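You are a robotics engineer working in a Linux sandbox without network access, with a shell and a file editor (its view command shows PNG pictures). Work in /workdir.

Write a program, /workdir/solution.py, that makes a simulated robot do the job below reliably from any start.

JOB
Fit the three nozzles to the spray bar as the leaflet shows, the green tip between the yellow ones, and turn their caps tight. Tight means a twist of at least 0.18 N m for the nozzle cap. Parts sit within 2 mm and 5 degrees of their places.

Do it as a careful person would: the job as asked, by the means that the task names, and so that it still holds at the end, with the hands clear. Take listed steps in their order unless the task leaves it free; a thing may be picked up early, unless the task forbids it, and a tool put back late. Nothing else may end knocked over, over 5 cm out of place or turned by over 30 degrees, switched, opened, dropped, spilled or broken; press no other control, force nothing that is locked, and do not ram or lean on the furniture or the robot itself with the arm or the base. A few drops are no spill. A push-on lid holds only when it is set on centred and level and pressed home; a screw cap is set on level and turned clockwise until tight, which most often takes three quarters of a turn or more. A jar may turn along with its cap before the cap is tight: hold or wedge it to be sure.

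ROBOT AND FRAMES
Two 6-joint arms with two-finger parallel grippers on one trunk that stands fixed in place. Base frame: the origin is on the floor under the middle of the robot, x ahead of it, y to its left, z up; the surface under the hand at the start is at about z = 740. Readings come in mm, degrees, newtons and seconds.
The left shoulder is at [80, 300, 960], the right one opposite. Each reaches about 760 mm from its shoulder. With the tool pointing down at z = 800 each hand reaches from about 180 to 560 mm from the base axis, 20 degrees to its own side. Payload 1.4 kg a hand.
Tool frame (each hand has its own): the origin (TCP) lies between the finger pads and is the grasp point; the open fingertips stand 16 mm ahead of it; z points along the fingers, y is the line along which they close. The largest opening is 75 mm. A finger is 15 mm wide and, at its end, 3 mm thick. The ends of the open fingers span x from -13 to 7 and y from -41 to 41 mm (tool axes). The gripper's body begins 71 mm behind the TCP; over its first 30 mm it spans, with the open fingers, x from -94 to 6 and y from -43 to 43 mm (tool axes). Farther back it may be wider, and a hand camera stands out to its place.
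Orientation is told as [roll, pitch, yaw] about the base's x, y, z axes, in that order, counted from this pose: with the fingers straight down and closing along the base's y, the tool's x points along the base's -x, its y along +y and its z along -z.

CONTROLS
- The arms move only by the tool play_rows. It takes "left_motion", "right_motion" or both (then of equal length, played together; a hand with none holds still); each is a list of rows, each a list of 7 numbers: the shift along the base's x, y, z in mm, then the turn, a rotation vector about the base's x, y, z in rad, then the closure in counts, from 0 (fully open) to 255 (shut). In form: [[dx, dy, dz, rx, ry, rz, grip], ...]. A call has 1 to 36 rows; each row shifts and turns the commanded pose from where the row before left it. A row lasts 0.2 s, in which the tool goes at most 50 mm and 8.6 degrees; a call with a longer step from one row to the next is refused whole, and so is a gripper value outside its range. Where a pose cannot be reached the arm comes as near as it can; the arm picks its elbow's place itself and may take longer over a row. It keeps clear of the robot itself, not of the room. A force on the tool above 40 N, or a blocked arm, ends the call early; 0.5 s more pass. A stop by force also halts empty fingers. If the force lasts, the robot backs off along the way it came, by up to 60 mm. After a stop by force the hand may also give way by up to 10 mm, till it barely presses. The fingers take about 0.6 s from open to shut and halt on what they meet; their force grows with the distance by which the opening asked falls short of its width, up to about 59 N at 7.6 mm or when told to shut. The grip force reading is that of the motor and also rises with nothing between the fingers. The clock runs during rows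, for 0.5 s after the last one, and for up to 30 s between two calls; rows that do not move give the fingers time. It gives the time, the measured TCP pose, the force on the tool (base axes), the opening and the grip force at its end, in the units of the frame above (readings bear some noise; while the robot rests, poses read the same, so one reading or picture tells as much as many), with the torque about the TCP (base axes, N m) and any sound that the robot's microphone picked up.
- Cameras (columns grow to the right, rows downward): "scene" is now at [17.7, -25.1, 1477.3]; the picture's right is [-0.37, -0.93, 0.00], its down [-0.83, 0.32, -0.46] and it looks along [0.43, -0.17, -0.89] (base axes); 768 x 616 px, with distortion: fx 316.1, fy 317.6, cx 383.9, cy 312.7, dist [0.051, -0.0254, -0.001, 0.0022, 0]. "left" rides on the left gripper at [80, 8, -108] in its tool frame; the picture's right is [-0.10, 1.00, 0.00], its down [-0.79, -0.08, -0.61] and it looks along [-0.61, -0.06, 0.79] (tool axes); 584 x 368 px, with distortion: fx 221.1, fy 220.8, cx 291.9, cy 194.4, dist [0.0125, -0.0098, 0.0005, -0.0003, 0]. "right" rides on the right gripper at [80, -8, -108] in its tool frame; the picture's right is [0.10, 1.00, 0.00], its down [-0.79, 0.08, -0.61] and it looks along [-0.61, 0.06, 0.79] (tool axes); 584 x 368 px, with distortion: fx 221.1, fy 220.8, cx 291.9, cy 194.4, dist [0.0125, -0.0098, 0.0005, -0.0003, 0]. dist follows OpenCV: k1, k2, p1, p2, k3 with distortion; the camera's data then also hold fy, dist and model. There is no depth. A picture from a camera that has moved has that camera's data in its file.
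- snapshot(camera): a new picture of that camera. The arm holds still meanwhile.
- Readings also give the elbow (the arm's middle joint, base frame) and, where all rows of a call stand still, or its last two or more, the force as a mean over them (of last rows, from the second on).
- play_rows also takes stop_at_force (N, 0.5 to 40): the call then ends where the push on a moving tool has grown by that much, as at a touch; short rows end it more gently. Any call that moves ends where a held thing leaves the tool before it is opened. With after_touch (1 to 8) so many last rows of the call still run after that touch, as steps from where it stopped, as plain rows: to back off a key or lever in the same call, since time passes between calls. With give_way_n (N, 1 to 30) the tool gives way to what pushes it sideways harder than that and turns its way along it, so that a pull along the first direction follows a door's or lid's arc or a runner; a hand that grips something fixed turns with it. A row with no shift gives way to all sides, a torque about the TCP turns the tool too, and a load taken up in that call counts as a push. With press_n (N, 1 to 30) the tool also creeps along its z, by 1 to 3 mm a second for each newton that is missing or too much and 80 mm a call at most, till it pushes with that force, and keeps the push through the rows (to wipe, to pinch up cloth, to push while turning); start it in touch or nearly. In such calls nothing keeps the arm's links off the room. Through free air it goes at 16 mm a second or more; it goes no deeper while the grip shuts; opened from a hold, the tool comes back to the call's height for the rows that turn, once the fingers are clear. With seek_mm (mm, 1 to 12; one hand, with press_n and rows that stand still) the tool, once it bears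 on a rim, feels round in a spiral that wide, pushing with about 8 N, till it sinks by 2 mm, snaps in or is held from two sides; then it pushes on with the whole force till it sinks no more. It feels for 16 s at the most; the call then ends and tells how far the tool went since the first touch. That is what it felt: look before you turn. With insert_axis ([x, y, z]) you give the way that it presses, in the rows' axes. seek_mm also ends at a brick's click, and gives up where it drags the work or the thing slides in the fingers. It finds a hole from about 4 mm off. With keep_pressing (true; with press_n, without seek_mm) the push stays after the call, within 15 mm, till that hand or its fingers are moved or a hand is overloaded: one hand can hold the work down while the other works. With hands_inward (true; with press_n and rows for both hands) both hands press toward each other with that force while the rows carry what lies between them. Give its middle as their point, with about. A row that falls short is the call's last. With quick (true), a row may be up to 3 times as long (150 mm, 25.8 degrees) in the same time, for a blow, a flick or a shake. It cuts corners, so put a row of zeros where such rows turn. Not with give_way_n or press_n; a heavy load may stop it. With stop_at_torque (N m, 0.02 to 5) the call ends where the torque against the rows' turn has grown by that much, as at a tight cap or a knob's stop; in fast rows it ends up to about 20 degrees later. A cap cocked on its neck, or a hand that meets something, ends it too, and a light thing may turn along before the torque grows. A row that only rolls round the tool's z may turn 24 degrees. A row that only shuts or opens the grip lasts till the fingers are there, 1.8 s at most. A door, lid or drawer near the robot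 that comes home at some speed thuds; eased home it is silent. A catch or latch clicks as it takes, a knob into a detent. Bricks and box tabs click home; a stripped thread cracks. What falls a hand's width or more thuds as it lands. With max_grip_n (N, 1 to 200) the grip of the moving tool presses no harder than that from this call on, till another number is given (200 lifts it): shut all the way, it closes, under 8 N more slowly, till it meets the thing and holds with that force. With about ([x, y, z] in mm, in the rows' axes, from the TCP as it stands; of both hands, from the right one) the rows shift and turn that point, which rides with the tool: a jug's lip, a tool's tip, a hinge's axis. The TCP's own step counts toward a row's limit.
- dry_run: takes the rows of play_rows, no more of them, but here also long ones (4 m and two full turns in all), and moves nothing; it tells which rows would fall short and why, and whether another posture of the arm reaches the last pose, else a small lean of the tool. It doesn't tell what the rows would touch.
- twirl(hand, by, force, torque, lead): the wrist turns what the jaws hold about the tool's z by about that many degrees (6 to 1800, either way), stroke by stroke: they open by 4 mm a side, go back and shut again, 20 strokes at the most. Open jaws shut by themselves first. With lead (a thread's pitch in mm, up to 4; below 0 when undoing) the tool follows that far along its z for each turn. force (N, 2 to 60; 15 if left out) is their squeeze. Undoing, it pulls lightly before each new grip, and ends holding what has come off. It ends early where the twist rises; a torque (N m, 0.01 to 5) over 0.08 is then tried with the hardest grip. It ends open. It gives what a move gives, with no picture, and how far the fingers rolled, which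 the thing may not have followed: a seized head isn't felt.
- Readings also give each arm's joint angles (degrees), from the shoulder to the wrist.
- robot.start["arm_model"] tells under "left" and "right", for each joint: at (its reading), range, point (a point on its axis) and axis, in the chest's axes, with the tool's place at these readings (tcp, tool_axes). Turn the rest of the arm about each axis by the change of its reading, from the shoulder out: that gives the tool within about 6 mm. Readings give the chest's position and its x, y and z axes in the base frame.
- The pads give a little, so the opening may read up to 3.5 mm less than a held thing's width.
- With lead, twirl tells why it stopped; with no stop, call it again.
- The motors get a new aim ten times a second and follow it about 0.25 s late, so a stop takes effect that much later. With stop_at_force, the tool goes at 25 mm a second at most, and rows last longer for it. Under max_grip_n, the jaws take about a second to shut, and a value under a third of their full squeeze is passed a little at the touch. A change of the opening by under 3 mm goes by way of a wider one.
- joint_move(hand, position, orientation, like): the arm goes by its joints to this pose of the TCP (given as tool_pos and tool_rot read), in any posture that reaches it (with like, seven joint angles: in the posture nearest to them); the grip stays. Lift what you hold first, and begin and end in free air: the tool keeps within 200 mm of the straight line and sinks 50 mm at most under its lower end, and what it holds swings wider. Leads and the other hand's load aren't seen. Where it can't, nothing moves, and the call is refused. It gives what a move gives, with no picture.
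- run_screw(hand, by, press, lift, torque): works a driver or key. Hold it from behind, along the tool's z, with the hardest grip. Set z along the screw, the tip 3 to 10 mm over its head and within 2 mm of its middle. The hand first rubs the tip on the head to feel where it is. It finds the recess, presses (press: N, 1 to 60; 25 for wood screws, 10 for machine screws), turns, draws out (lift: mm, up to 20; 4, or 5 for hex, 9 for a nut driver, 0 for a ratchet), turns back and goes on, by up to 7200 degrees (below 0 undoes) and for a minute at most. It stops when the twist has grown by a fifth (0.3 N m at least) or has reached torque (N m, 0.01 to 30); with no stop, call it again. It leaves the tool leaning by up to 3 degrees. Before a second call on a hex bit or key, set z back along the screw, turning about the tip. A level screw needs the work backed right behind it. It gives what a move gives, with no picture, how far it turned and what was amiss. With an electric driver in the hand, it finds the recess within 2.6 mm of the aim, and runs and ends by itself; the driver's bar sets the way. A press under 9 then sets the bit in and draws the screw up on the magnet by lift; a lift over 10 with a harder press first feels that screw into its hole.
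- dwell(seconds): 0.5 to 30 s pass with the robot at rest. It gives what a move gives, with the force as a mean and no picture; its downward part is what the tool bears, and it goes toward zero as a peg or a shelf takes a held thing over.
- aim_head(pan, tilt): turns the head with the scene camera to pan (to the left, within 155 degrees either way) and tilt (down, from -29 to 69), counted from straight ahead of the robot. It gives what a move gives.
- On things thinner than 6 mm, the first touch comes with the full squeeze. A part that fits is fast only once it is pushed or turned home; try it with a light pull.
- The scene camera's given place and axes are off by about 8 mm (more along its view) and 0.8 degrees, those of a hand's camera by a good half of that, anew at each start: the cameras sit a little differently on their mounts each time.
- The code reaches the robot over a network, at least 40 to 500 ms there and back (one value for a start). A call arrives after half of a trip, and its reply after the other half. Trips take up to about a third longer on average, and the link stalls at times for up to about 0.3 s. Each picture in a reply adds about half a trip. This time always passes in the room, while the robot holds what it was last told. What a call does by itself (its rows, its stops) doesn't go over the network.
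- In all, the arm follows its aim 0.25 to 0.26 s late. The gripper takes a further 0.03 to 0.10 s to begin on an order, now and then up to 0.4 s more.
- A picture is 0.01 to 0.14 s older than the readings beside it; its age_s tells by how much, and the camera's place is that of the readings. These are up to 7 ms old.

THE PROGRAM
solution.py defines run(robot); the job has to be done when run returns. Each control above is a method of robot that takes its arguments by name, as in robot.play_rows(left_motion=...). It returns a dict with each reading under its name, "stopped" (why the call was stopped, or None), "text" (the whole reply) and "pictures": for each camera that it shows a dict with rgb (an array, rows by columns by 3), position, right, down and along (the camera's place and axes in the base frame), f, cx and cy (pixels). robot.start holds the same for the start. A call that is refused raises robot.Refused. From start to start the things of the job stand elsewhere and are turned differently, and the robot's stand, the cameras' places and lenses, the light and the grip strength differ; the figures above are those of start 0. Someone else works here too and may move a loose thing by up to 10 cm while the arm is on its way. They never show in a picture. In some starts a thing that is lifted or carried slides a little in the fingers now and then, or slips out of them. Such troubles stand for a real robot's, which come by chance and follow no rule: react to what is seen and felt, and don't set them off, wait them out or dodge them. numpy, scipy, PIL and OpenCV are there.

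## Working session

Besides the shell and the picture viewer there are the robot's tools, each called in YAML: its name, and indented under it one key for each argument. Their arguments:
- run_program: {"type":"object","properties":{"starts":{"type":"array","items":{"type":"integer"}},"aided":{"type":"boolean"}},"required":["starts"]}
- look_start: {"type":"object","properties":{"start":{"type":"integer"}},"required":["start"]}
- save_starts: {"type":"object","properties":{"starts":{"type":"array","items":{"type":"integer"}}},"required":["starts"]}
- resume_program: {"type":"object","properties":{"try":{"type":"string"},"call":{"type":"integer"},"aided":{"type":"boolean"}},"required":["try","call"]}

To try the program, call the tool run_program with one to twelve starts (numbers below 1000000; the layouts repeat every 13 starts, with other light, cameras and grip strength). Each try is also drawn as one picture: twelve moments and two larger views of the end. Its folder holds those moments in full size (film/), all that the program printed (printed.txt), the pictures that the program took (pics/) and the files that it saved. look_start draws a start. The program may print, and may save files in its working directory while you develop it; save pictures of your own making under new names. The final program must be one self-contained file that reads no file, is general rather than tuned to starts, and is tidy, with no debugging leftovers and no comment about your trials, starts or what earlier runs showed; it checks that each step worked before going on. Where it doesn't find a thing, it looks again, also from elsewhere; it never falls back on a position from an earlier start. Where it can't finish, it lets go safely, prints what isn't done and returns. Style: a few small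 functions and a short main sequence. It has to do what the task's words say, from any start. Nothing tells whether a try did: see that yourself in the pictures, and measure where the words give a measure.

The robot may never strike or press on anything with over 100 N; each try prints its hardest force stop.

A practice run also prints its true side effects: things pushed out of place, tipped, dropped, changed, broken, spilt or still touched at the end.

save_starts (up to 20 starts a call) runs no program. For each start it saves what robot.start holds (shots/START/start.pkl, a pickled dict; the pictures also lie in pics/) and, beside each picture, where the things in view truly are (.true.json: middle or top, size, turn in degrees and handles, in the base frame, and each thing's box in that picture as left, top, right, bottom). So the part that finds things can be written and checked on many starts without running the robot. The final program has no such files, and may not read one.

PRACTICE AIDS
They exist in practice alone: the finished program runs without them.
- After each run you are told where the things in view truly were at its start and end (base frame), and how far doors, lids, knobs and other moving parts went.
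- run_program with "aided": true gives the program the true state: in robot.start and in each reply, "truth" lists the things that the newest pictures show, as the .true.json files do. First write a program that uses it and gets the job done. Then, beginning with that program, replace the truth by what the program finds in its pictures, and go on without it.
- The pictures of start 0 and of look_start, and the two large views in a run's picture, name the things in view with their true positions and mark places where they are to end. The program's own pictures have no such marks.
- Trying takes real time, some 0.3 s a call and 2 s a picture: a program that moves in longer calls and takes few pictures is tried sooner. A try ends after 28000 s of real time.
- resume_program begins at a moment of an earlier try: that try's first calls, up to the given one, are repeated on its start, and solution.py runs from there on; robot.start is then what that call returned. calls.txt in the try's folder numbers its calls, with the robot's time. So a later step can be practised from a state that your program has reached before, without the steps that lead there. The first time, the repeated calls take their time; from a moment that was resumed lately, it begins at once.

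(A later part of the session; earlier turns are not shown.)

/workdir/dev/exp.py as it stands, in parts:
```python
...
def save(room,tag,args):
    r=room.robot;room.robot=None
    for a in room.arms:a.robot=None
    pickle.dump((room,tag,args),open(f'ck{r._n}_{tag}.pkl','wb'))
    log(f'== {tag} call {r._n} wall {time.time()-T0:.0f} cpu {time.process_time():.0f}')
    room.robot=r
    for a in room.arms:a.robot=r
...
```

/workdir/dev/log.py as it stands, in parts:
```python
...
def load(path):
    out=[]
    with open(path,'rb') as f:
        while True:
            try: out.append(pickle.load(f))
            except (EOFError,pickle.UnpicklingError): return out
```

run_program:
  starts: [7001,7002,7003,7004,7005,7006,7007,7008,7009,7010,7011,7012]

```text
start 7001: the program ran to its end; ended at 1304 s after 681 calls; force stops 0; side effects: none; picture: runs/043_start7001/film.png
truly, at the start (base frame, mm): blue strainer middle [383.0, 17.0, 753.0], turned 43.0 degrees; yellow nozzle tip middle [535.0, 341.0, 757.0], turned -108.0 degrees; blue strainer middle [311.0, 232.0, 753.0], turned 171.0 degrees; green nozzle tip middle [340.0, 363.0, 749.0], turned -122.0 degrees; blue strainer middle [480.0, -111.0, 753.0], turned -86.0 degrees; yellow nozzle tip middle [520.0, 294.0, 757.0], turned -108.0 degrees; nozzle cap middle [471.0, -285.0, 748.0], turned -101.0 degrees; nozzle cap middle [558.0, -468.0, 748.0], turned -99.0 degrees; nozzle cap middle [436.0, -378.0, 748.0], turned -116.0 degrees; nozzle parts holder middle [566.0, 331.0, 749.0], turned -108.0 degrees
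truly, at the end (base frame, mm): yellow nozzle tip middle [540.0, 60.0, 829.0], turned -139.0 degrees; green nozzle tip middle [540.0, -50.0, 829.0], turned -176.0 degrees; yellow nozzle tip middle [540.0, -161.0, 829.0], turned -153.0 degrees; nozzle cap middle [540.0, 60.0, 821.0], turned -87.0 degrees; nozzle cap middle [540.0, -160.0, 821.0], turned -89.0 degrees; nozzle cap middle [540.0, -50.0, 821.0], turned -99.0 degrees; nozzle parts holder middle [565.0, 331.0, 749.0], turned -108.0 degrees
Setback: the blue strainer is no longer where it was
All three nozzles are fitted and tight.

start 7002: the program ran to its end; ended at 1221 s after 631 calls; force stops 0; side effects: none; picture: runs/043_start7002/film.png
truly, at the start (base frame, mm): blue strainer middle [380.0, 6.0, 753.0], turned 0.0 degrees; yellow nozzle tip middle [463.0, 185.0, 757.0], turned -90.0 degrees; blue strainer middle [472.0, -112.0, 753.0], turned -83.0 degrees; green nozzle tip middle [474.0, 322.0, 749.0], turned -33.0 degrees; blue strainer middle [511.0, -74.0, 753.0], turned 28.0 degrees; yellow nozzle tip middle [343.0, -2.0, 749.0], turned -65.0 degrees; nozzle cap middle [497.0, -350.0, 748.0], turned -114.0 degrees; nozzle cap middle [481.0, -543.0, 748.0], turned 155.0 degrees; nozzle cap middle [550.0, -428.0, 748.0], turned -108.0 degrees; nozzle parts holder middle [495.0, 185.0, 749.0], turned -90.0 degrees
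truly, at the end (base frame, mm): yellow nozzle tip middle [540.0, -40.0, 829.0], turned -115.0 degrees; green nozzle tip middle [540.0, -150.0, 829.0], turned -79.0 degrees; yellow nozzle tip middle [540.0, -260.0, 829.0], turned -103.0 degrees; nozzle cap middle [540.0, -40.0, 821.0], turned -147.0 degrees; nozzle cap middle [540.0, -260.0, 821.0], turned 170.0 degrees; nozzle cap middle [540.0, -150.0, 821.0], turned -109.0 degrees
All three nozzles are fitted and tight.

start 7003: the program ran to its end; ended at 1582 s after 688 calls; force stops 0; side effects: none; picture: runs/043_start7003/film.png
truly, at the start (base frame, mm): blue strainer middle [471.0, 191.0, 753.0], turned -128.0 degrees; yellow nozzle tip middle [527.0, 338.0, 757.0], turned -118.0 degrees; blue strainer middle [492.0, 74.0, 753.0], turned -143.0 degrees; green nozzle tip middle [450.0, 455.0, 749.0], turned -125.0 degrees; blue strainer middle [433.0, 225.0, 753.0], turned -175.0 degrees; yellow nozzle tip middle [504.0, 293.0, 757.0], turned -118.0 degrees; nozzle cap middle [362.0, -269.0, 748.0], turned -112.0 degrees; nozzle cap middle [560.0, -416.0, 748.0], turned 70.0 degrees; nozzle cap middle [496.0, -239.0, 748.0], turned 177.0 degrees; nozzle parts holder middle [555.0, 323.0, 749.0], turned -118.0 degrees
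truly, at the end (base frame, mm): yellow nozzle tip middle [540.0, 110.0, 829.0], turned -148.0 degrees; green nozzle tip middle [540.0, 0.0, 829.0], turned 180.0 degrees; yellow nozzle tip middle [540.0, -110.0, 829.0], turned -156.0 degrees; nozzle cap middle [540.0, 0.0, 821.0], turned -114.0 degrees; nozzle cap middle [540.0, -110.0, 821.0], turned 83.0 degrees; nozzle cap middle [540.0, 110.0, 821.0], turned -152.0 degrees; nozzle parts holder middle [554.0, 323.0, 749.0], turned -117.0 degrees
All three nozzles are fitted and tight.

start 7004: the program ran to its end; ended at 1206 s after 660 calls; force stops 0; side effects: none; picture: runs/043_start7004/film.png
truly, at the start (base frame, mm): blue strainer middle [437.0, 244.0, 753.0], turned 50.0 degrees; yellow nozzle tip middle [493.0, 358.0, 757.0], turned -92.0 degrees; blue strainer middle [468.0, 72.0, 753.0], turned 12.0 degrees; green nozzle tip middle [519.0, 463.0, 747.0], turned -36.0 degrees; blue strainer middle [501.0, 130.0, 753.0], turned 17.0 degrees; yellow nozzle tip middle [375.0, 170.0, 749.0], turned 60.0 degrees; nozzle cap middle [417.0, -171.0, 748.0], turned 51.0 degrees; nozzle cap middle [465.0, -352.0, 748.0], turned 67.0 degrees; nozzle cap middle [637.0, -306.0, 748.0], turned 26.0 degrees; nozzle parts holder middle [525.0, 358.0, 749.0], turned -92.0 degrees
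truly, at the end (base frame, mm): yellow nozzle tip middle [540.0, 110.0, 829.0], turned -122.0 degrees; green nozzle tip middle [540.0, 0.0, 829.0], turned -48.0 degrees; yellow nozzle tip middle [540.0, -110.0, 829.0], turned 29.0 degrees; nozzle cap middle [540.0, 110.0, 821.0], turned 58.0 degrees; nozzle cap middle [540.0, -110.0, 821.0], turned 77.0 degrees; nozzle cap middle [540.0, 0.0, 821.0], turned 32.0 degrees; nozzle parts holder middle [524.0, 357.0, 749.0], turned -91.0 degrees
All three nozzles are fitted and tight.

start 7005: the program ran to its end; ended at 1437 s after 717 calls; force stops 0; side effects: none; picture: runs/043_start7005/film.png
truly, at the start (base frame, mm): blue strainer middle [501.0, 44.0, 753.0], turned -38.0 degrees; yellow nozzle tip middle [534.0, 424.0, 757.0], turned -105.0 degrees; blue strainer middle [436.0, 89.0, 753.0], turned 71.0 degrees; green nozzle tip middle [544.0, 529.0, 747.0], turned -6.0 degrees; blue strainer middle [607.0, 161.0, 753.0], turned 46.0 degrees; yellow nozzle tip middle [505.0, 358.0, 757.0], turned -81.0 degrees; nozzle cap middle [481.0, -109.0, 748.0], turned -104.0 degrees; nozzle cap middle [497.0, -249.0, 748.0], turned -119.0 degrees; nozzle cap middle [629.0, -211.0, 748.0], turned 176.0 degrees
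truly, at the end (base frame, mm): yellow nozzle tip middle [540.0, 210.0, 829.0], turned -126.0 degrees; green nozzle tip middle [539.0, 100.0, 829.0], turned -142.0 degrees; yellow nozzle tip middle [539.0, -10.0, 829.0], turned -117.0 degrees; nozzle cap middle [540.0, 210.0, 821.0], turned -85.0 degrees; nozzle cap middle [540.0, -10.0, 821.0], turned -117.0 degrees; nozzle cap middle [540.0, 100.0, 821.0], turned -167.0 degrees; nozzle parts holder middle [564.0, 416.0, 749.0], turned -105.0 degrees
Setback: the green tip is no longer where it was
All three nozzles are fitted and tight.

start 7006: the program ran to its end; ended at 1144 s after 653 calls; force stops 0; side effects: none; picture: runs/043_start7006/film.png
truly, at the start (base frame, mm): blue strainer middle [486.0, -12.0, 753.0], turned -108.0 degrees; yellow nozzle tip middle [405.0, 252.0, 757.0], turned -62.0 degrees; blue strainer middle [628.0, 187.0, 753.0], turned 12.0 degrees; green nozzle tip middle [382.0, 296.0, 757.0], turned -62.0 degrees; blue strainer middle [433.0, -159.0, 753.0], turned 124.0 degrees; yellow nozzle tip middle [468.0, 37.0, 749.0], turned -102.0 degrees; nozzle cap middle [472.0, -384.0, 748.0], turned -106.0 degrees; nozzle cap middle [341.0, -353.0, 748.0], turned 68.0 degrees; nozzle cap middle [673.0, -377.0, 748.0], turned -79.0 degrees; nozzle parts holder middle [433.0, 267.0, 749.0], turned -62.0 degrees
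truly, at the end (base frame, mm): yellow nozzle tip middle [540.0, 10.0, 829.0], turned -86.0 degrees; green nozzle tip middle [540.0, -100.0, 829.0], turned -99.0 degrees; yellow nozzle tip middle [540.0, -210.0, 829.0], turned -133.0 degrees; nozzle cap middle [540.0, -210.0, 821.0], turned -107.0 degrees; nozzle cap middle [540.0, 10.0, 821.0], turned 82.0 degrees; nozzle cap middle [540.0, -100.0, 821.0], turned -72.0 degrees; nozzle parts holder middle [433.0, 267.0, 749.0], turned -62.0 degrees
All three nozzles are fitted and tight.

start 7007: the program ran to its end; ended at 1155 s after 633 calls; force stops 0; side effects: none; picture: runs/043_start7007/film.png
truly, at the start (base frame, mm): blue strainer middle [463.0, -225.0, 753.0], turned 108.0 degrees; yellow nozzle tip middle [541.0, 189.0, 757.0], turned -117.0 degrees; blue strainer middle [420.0, 83.0, 753.0], turned -30.0 degrees; green nozzle tip middle [564.0, 233.0, 757.0], turned -117.0 degrees; blue strainer middle [509.0, -155.0, 753.0], turned 126.0 degrees; yellow nozzle tip middle [492.0, 7.0, 749.0], turned 126.0 degrees; nozzle cap middle [429.0, -500.0, 748.0], turned 152.0 degrees; nozzle cap middle [443.0, -436.0, 748.0], turned -113.0 degrees; nozzle cap middle [619.0, -462.0, 748.0], turned -97.0 degrees; nozzle parts holder middle [570.0, 174.0, 749.0], turned -117.0 degrees
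truly, at the end (base frame, mm): yellow nozzle tip middle [540.0, -90.0, 829.0], turned -139.0 degrees; green nozzle tip middle [540.0, -200.0, 829.0], turned -156.0 degrees; yellow nozzle tip middle [540.0, -310.0, 829.0], turned 97.0 degrees; nozzle cap middle [540.0, -310.0, 821.0], turned 166.0 degrees; nozzle cap middle [540.0, -90.0, 821.0], turned -87.0 degrees; nozzle cap middle [540.0, -200.0, 821.0], turned -99.0 degrees
All three nozzles are fitted and tight.

start 7008: the program ran to its end; ended at 1257 s after 689 calls; force stops 0; side effects: none; picture: runs/043_start7008/film.png
truly, at the start (base frame, mm): blue strainer middle [689.0, 301.0, 753.0], turned 129.0 degrees; yellow nozzle tip middle [461.0, 157.0, 747.0], turned -179.0 degrees; blue strainer middle [380.0, 144.0, 753.0], turned 99.0 degrees; green nozzle tip middle [458.0, 305.0, 757.0], turned -92.0 degrees; blue strainer middle [359.0, -10.0, 753.0], turned -107.0 degrees; yellow nozzle tip middle [492.0, 136.0, 749.0], turned -103.0 degrees; nozzle cap middle [371.0, -334.0, 748.0], turned -83.0 degrees; nozzle cap middle [511.0, -586.0, 748.0], turned 126.0 degrees; nozzle cap middle [458.0, -293.0, 748.0], turned 6.0 degrees; nozzle parts holder middle [488.0, 254.0, 749.0], turned -92.0 degrees
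truly, at the end (base frame, mm): yellow nozzle tip middle [540.0, 10.0, 829.0], turned 94.0 degrees; green nozzle tip middle [540.0, -100.0, 829.0], turned -131.0 degrees; yellow nozzle tip middle [540.0, -210.0, 829.0], turned -146.0 degrees; nozzle cap middle [540.0, -100.0, 821.0], turned -81.0 degrees; nozzle cap middle [540.0, -210.0, 821.0], turned 140.0 degrees; nozzle cap middle [540.0, 10.0, 821.0], turned 16.0 degrees; nozzle parts holder middle [488.0, 254.0, 749.0], turned -92.0 degrees
All three nozzles are fitted and tight.

start 7009: the program ran to its end; ended at 1279 s after 719 calls; force stops 0; side effects: none; picture: runs/043_start7009/film.png
truly, at the start (base frame, mm): blue strainer middle [480.0, 185.0, 753.0], turned -137.0 degrees; yellow nozzle tip middle [581.0, 294.0, 757.0], turned -62.0 degrees; blue strainer middle [663.0, 396.0, 747.0], turned 124.0 degrees; green nozzle tip middle [396.0, 308.0, 749.0], turned 110.0 degrees; blue strainer middle [443.0, 138.0, 753.0], turned 169.0 degrees; yellow nozzle tip middle [604.0, 250.0, 757.0], turned -62.0 degrees; nozzle cap middle [384.0, -278.0, 748.0], turned -95.0 degrees; nozzle cap middle [442.0, -409.0, 748.0], turned -5.0 degrees; nozzle cap middle [470.0, -251.0, 748.0], turned -108.0 degrees; spray bar leaflet middle [716.0, -133.0, 873.0], turned -97.0 degrees
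truly, at the end (base frame, mm): yellow nozzle tip middle [540.0, 60.0, 829.0], turned -85.0 degrees; green nozzle tip middle [540.0, -50.0, 829.0], turned 65.0 degrees; yellow nozzle tip middle [540.0, -160.0, 829.0], turned -108.0 degrees; nozzle cap middle [540.0, -50.0, 821.0], turned -100.0 degrees; nozzle cap middle [540.0, -160.0, 821.0], turned 0.0 degrees; nozzle cap middle [540.0, 60.0, 821.0], turned -98.0 degrees; nozzle parts holder middle [608.0, 309.0, 749.0], turned -62.0 degrees
Setback: the green tip is no longer where it was
All three nozzles are fitted and tight.

start 7010: the program ran to its end; ended at 1271 s after 616 calls; force stops 0; side effects: none; picture: runs/043_start7010/film.png
truly, at the start (base frame, mm): blue strainer middle [491.0, -55.0, 753.0], turned 43.0 degrees; yellow nozzle tip middle [562.0, 206.0, 757.0], turned -93.0 degrees; blue strainer middle [686.0, 26.0, 753.0], turned -42.0 degrees; green nozzle tip middle [379.0, 170.0, 749.0], turned -147.0 degrees; blue strainer middle [474.0, -132.0, 753.0], turned -155.0 degrees; yellow nozzle tip middle [493.0, -15.0, 749.0], turned -91.0 degrees; nozzle cap middle [397.0, -440.0, 748.0], turned -97.0 degrees; nozzle cap middle [610.0, -596.0, 748.0], turned -124.0 degrees; nozzle cap middle [458.0, -361.0, 748.0], turned 81.0 degrees; nozzle parts holder middle [594.0, 204.0, 749.0], turned -93.0 degrees
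truly, at the end (base frame, mm): yellow nozzle tip middle [540.0, -40.0, 829.0], turned -115.0 degrees; green nozzle tip middle [540.0, -150.0, 829.0], turned 176.0 degrees; yellow nozzle tip middle [540.0, -260.0, 829.0], turned -106.0 degrees; nozzle cap middle [540.0, -150.0, 821.0], turned -78.0 degrees; nozzle cap middle [540.0, -260.0, 821.0], turned -106.0 degrees; nozzle cap middle [540.0, -40.0, 821.0], turned 93.0 degrees
All three nozzles are fitted and tight.

start 7011: the program ran to its end; ended at 1368 s after 657 calls; force stops 0; side effects: none; picture: runs/043_start7011/film.png
truly, at the start (base frame, mm): blue strainer middle [627.0, 8.0, 753.0], turned 45.0 degrees; yellow nozzle tip middle [353.0, 98.0, 757.0], turned -155.0 degrees; blue strainer middle [512.0, 285.0, 753.0], turned -42.0 degrees; green nozzle tip middle [414.0, 331.0, 749.0], turned -85.0 degrees; blue strainer middle [580.0, -37.0, 753.0], turned -22.0 degrees; yellow nozzle tip middle [360.0, 45.0, 757.0], turned -10.0 degrees; nozzle cap middle [429.0, -427.0, 748.0], turned 22.0 degrees; nozzle cap middle [369.0, -491.0, 748.0], turned 12.0 degrees; nozzle cap middle [532.0, -402.0, 748.0], turned -95.0 degrees; nozzle parts holder middle [372.0, 124.0, 749.0], turned -74.0 degrees
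truly, at the end (base frame, mm): yellow nozzle tip middle [540.0, 10.0, 829.0], turned 179.0 degrees; green nozzle tip middle [540.0, -101.0, 829.0], turned -125.0 degrees; yellow nozzle tip middle [540.0, -210.0, 829.0], turned -50.0 degrees; nozzle cap middle [540.0, -100.0, 821.0], turned 42.0 degrees; nozzle cap middle [540.0, -210.0, 821.0], turned 14.0 degrees; nozzle cap middle [540.0, 10.0, 821.0], turned -75.0 degrees
All three nozzles are fitted and tight.

start 7012: the program ran to its end; ended at 1345 s after 699 calls; force stops 0; side effects: none; picture: runs/043_start7012/film.png
truly, at the start (base frame, mm): blue strainer middle [507.0, 160.0, 759.0], turned -177.0 degrees; yellow nozzle tip middle [362.0, 246.0, 757.0], turned -87.0 degrees; blue strainer middle [400.0, 111.0, 753.0], turned 164.0 degrees; green nozzle tip middle [363.0, 444.0, 749.0], turned 89.0 degrees; blue strainer middle [506.0, 47.0, 753.0], turned -171.0 degrees; yellow nozzle tip middle [349.0, 186.0, 759.0], turned 60.0 degrees; nozzle cap middle [377.0, -248.0, 748.0], turned -15.0 degrees; nozzle cap middle [385.0, -381.0, 748.0], turned 27.0 degrees; nozzle cap middle [452.0, -195.0, 748.0], turned 18.0 degrees; nozzle parts holder middle [394.0, 248.0, 749.0], turned -87.0 degrees
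truly, at the end (base frame, mm): yellow nozzle tip middle [540.0, 110.0, 829.0], turned -104.0 degrees; green nozzle tip middle [540.0, 0.0, 829.0], turned 35.0 degrees; yellow nozzle tip middle [540.0, -110.0, 829.0], turned 21.0 degrees; nozzle cap middle [540.0, 0.0, 821.0], turned -15.0 degrees; nozzle cap middle [540.0, -110.0, 821.0], turned 37.0 degrees; nozzle cap middle [540.0, 110.0, 821.0], turned 22.0 degrees; nozzle parts holder middle [394.0, 248.0, 749.0], turned -87.0 degrees
Setback: the fingers missed the blue strainer
All three nozzles are fitted and tight.
```

```bash
cd /workdir; cmp solution.py dev/final_043.txt && cmp solution.py runs/043_start7012/solution.py && echo final-is-tested; python3 - <<'E'
import glob,os,json,numpy as np
from PIL import Image, ImageDraw
mid=dict(zip(range(7001,7013),(-50,-150,0,0,100,-100,-200,-100,-50,-150,-100,0)))
def num(f):return int(os.path.basename(f).split('_')[0])
def px(f,p):
    j=json.load(open(f[:-4]+'.json'));d=np.array(p)-j['position'];z=d@j['along']
    return j['cx']+j['f']*(d@j['right'])/z,j['cy']+j['f']*(d@j['down'])/z
W,H=260,150
M=Image.new('RGB',(W*6,H*4))
for i,s in enumerate(mid):
    d=f'runs/043_start{s}/pics/';sc=sorted(glob.glob(d+'*_scene.png'),key=num)[1:]
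    best=None
    for f in sc:
        im=np.array(Image.open(f).convert('RGB')).astype(float);u,v=px(f,(540,mid[s],823))
        w=im[int(v)-12:int(v)+8,int(u)-65:int(u)+65]
        if ((w[...,1]-w[...,2]>45)&(w[...,0]>w[...,2]+45)).sum()>12 or ((w[...,1]>1.35*w[...,2])&(w[...,1]>1.8*w[...,0])).sum()>8:break
        best=f,u,v
    f,u,v=best
    a=Image.open(f).convert('RGB').crop((int(u)-72,int(v)-35,int(u)+72,int(v)+48)).resize((W,H),Image.LANCZOS)
    last=sorted(glob.glob(d+'*.png'),key=num)[-1];b=Image.open(last).convert('RGB').rotate(180).resize((W,H),Image.LANCZOS)
    ImageDraw.Draw(a).text((3,3),str(s),fill=(255,0,255))
    M.paste(a,((i%3)*2*W,(i//3)*H));M.paste(b,((i%3)*2*W+W,(i//3)*H))
M.save('/tmp/end.png')
for s in (7001,7005,7009,7012):
    fs=sorted(glob.glob(f'runs/043_start{s}/pics/*.png'),key=num);out=[];cur=[]
    for f in fs:
        if 'scene' in f:out.append(cur);cur=[num(f)]
        else:cur.append(num(f))
    print(s,[(c[0],len(c)-1) for c in out[3:] if c])
E
```

```text
final-is-tested
7001 [(65, 15), (129, 2), (141, 2), (151, 13), (204, 13), (256, 13), (305, 12), (350, 17), (407, 12), (450, 12)]
7005 [(63, 13), (118, 12), (165, 12), (212, 13), (259, 5), (287, 5), (315, 4), (335, 16), (396, 12), (441, 16), (497, 12)]
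7009 [(63, 6), (98, 6), (132, 12), (177, 12), (223, 14), (273, 14), (323, 2), (335, 2), (344, 12), (387, 15), (439, 12), (483, 13)]
7012 [(65, 12), (114, 12), (161, 5), (188, 8), (228, 12), (272, 12), (315, 12), (362, 17), (424, 12), (469, 12)]
```

View /tmp/end.png

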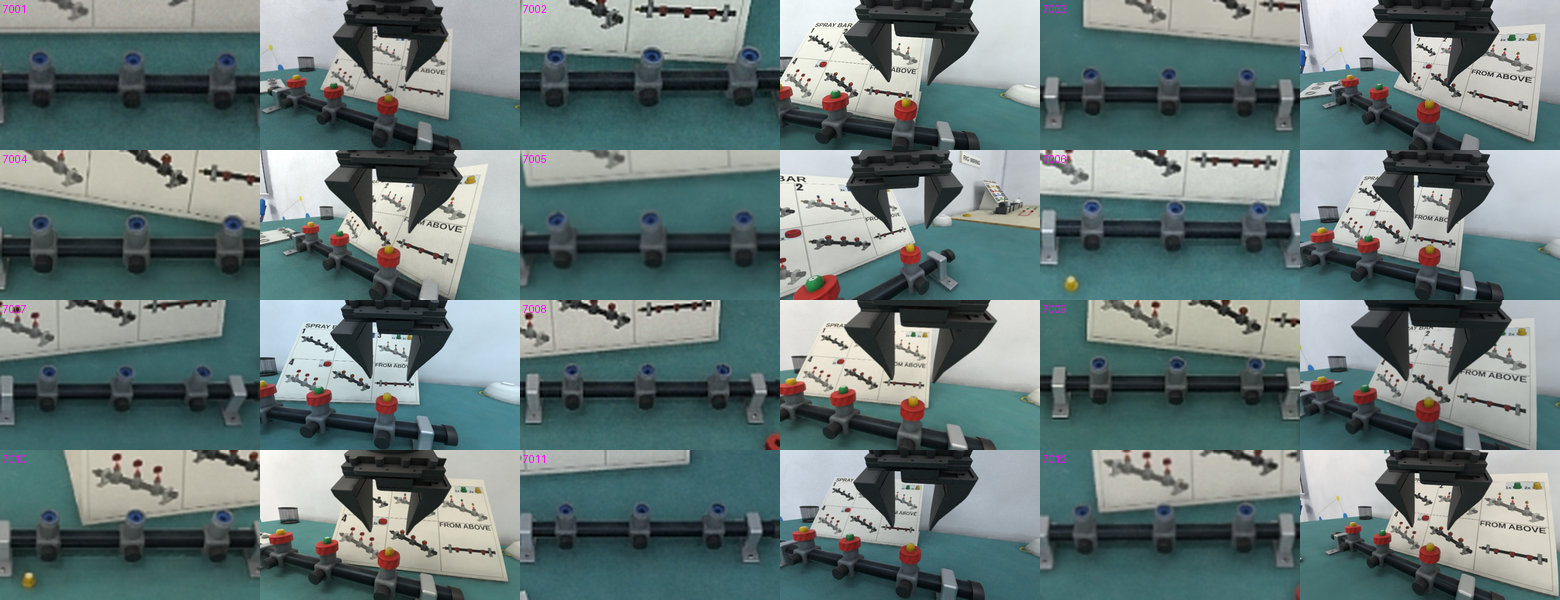

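```bash
cd /workdir; python3 - <<'E'
import glob,os
from PIL import Image, ImageDraw
def num(f):return int(os.path.basename(f).split('_')[0])
W,H=330,208
M=Image.new('RGB',(W*4,H*4))
for r,(s,a,b) in enumerate(((7001,129,141),(7005,315,335),(7009,323,335),(7012,161,188))):
    fs=[f for f in sorted(glob.glob(f'runs/043_start{s}/pics/*.png'),key=num) if a<=num(f)<=b]
    for c,f in enumerate((fs[0],fs[1],fs[-2],fs[-1])):
        im=Image.open(f).convert('RGB')
        im=im.crop((110,200,480,433)) if 'scene' in f else im.rotate(180)
        im=im.resize((W,H),Image.LANCZOS);ImageDraw.Draw(im).text((3,3),f'{s} {os.path.basename(f)[:-4]}',fill=(255,0,255));M.paste(im,(c*W,r*H))
M.save('/tmp/m.png')
E
```

```text
(no output)
```

View /tmp/m.png

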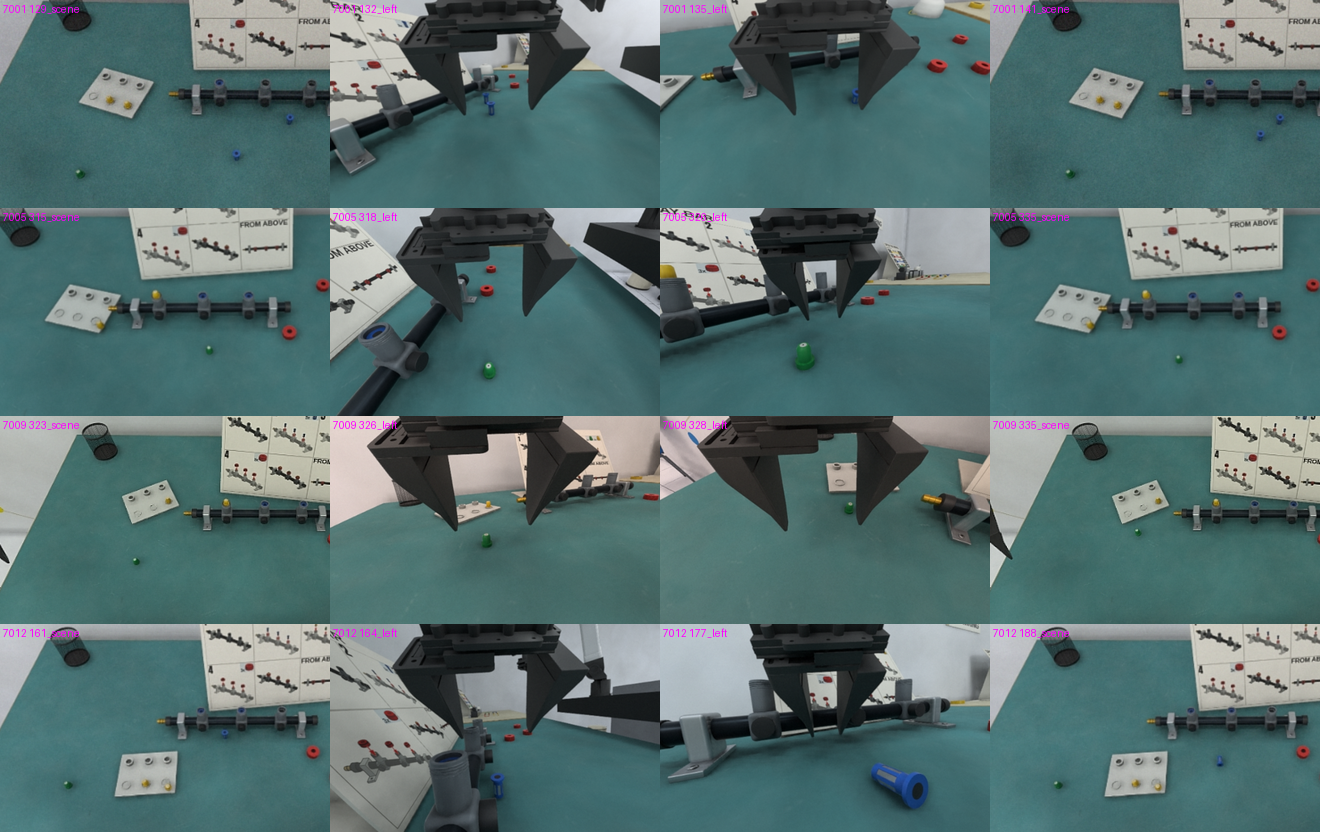

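```bash
cd /workdir; python3 - <<'E'
import glob,os,json
from PIL import Image, ImageDraw
def num(f):return int(os.path.basename(f).split('_')[0])
fs=[f for f in sorted(glob.glob('runs/043_start7012/pics/*.png'),key=num) if 165<=num(f)<=177]
M=Image.new('RGB',(330*len(fs),208))
for c,f in enumerate(fs):
    im=Image.open(f).convert('RGB').rotate(180).resize((330,208),Image.LANCZOS);ImageDraw.Draw(im).text((3,3),os.path.basename(f),fill=(255,0,255));M.paste(im,(c*330,0))
    print(os.path.basename(f),json.load(open(f[:-4]+'.json'))['position'])
M.save('/tmp/m.png')
E
cmp solution.py dev/final_043.txt && echo final
```

```text
166_left.png [391.1, 119.2, 858.0]
170_left.png [348.3, 102.1, 836.0]
173_left.png [366.2, 93.7, 806.8]
177_left.png [378.3, 91.1, 795.5]
final
```

View /tmp/m.png

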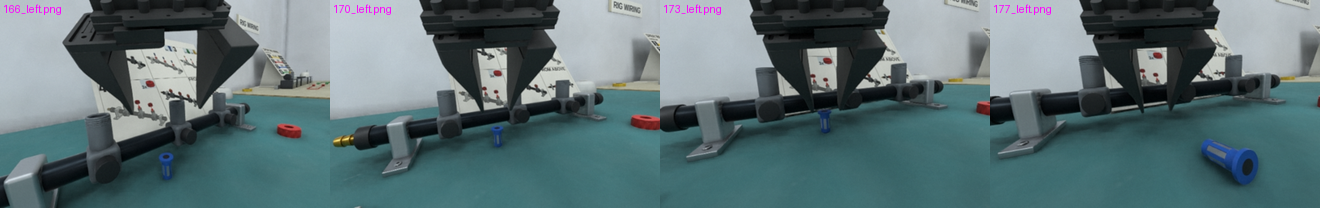

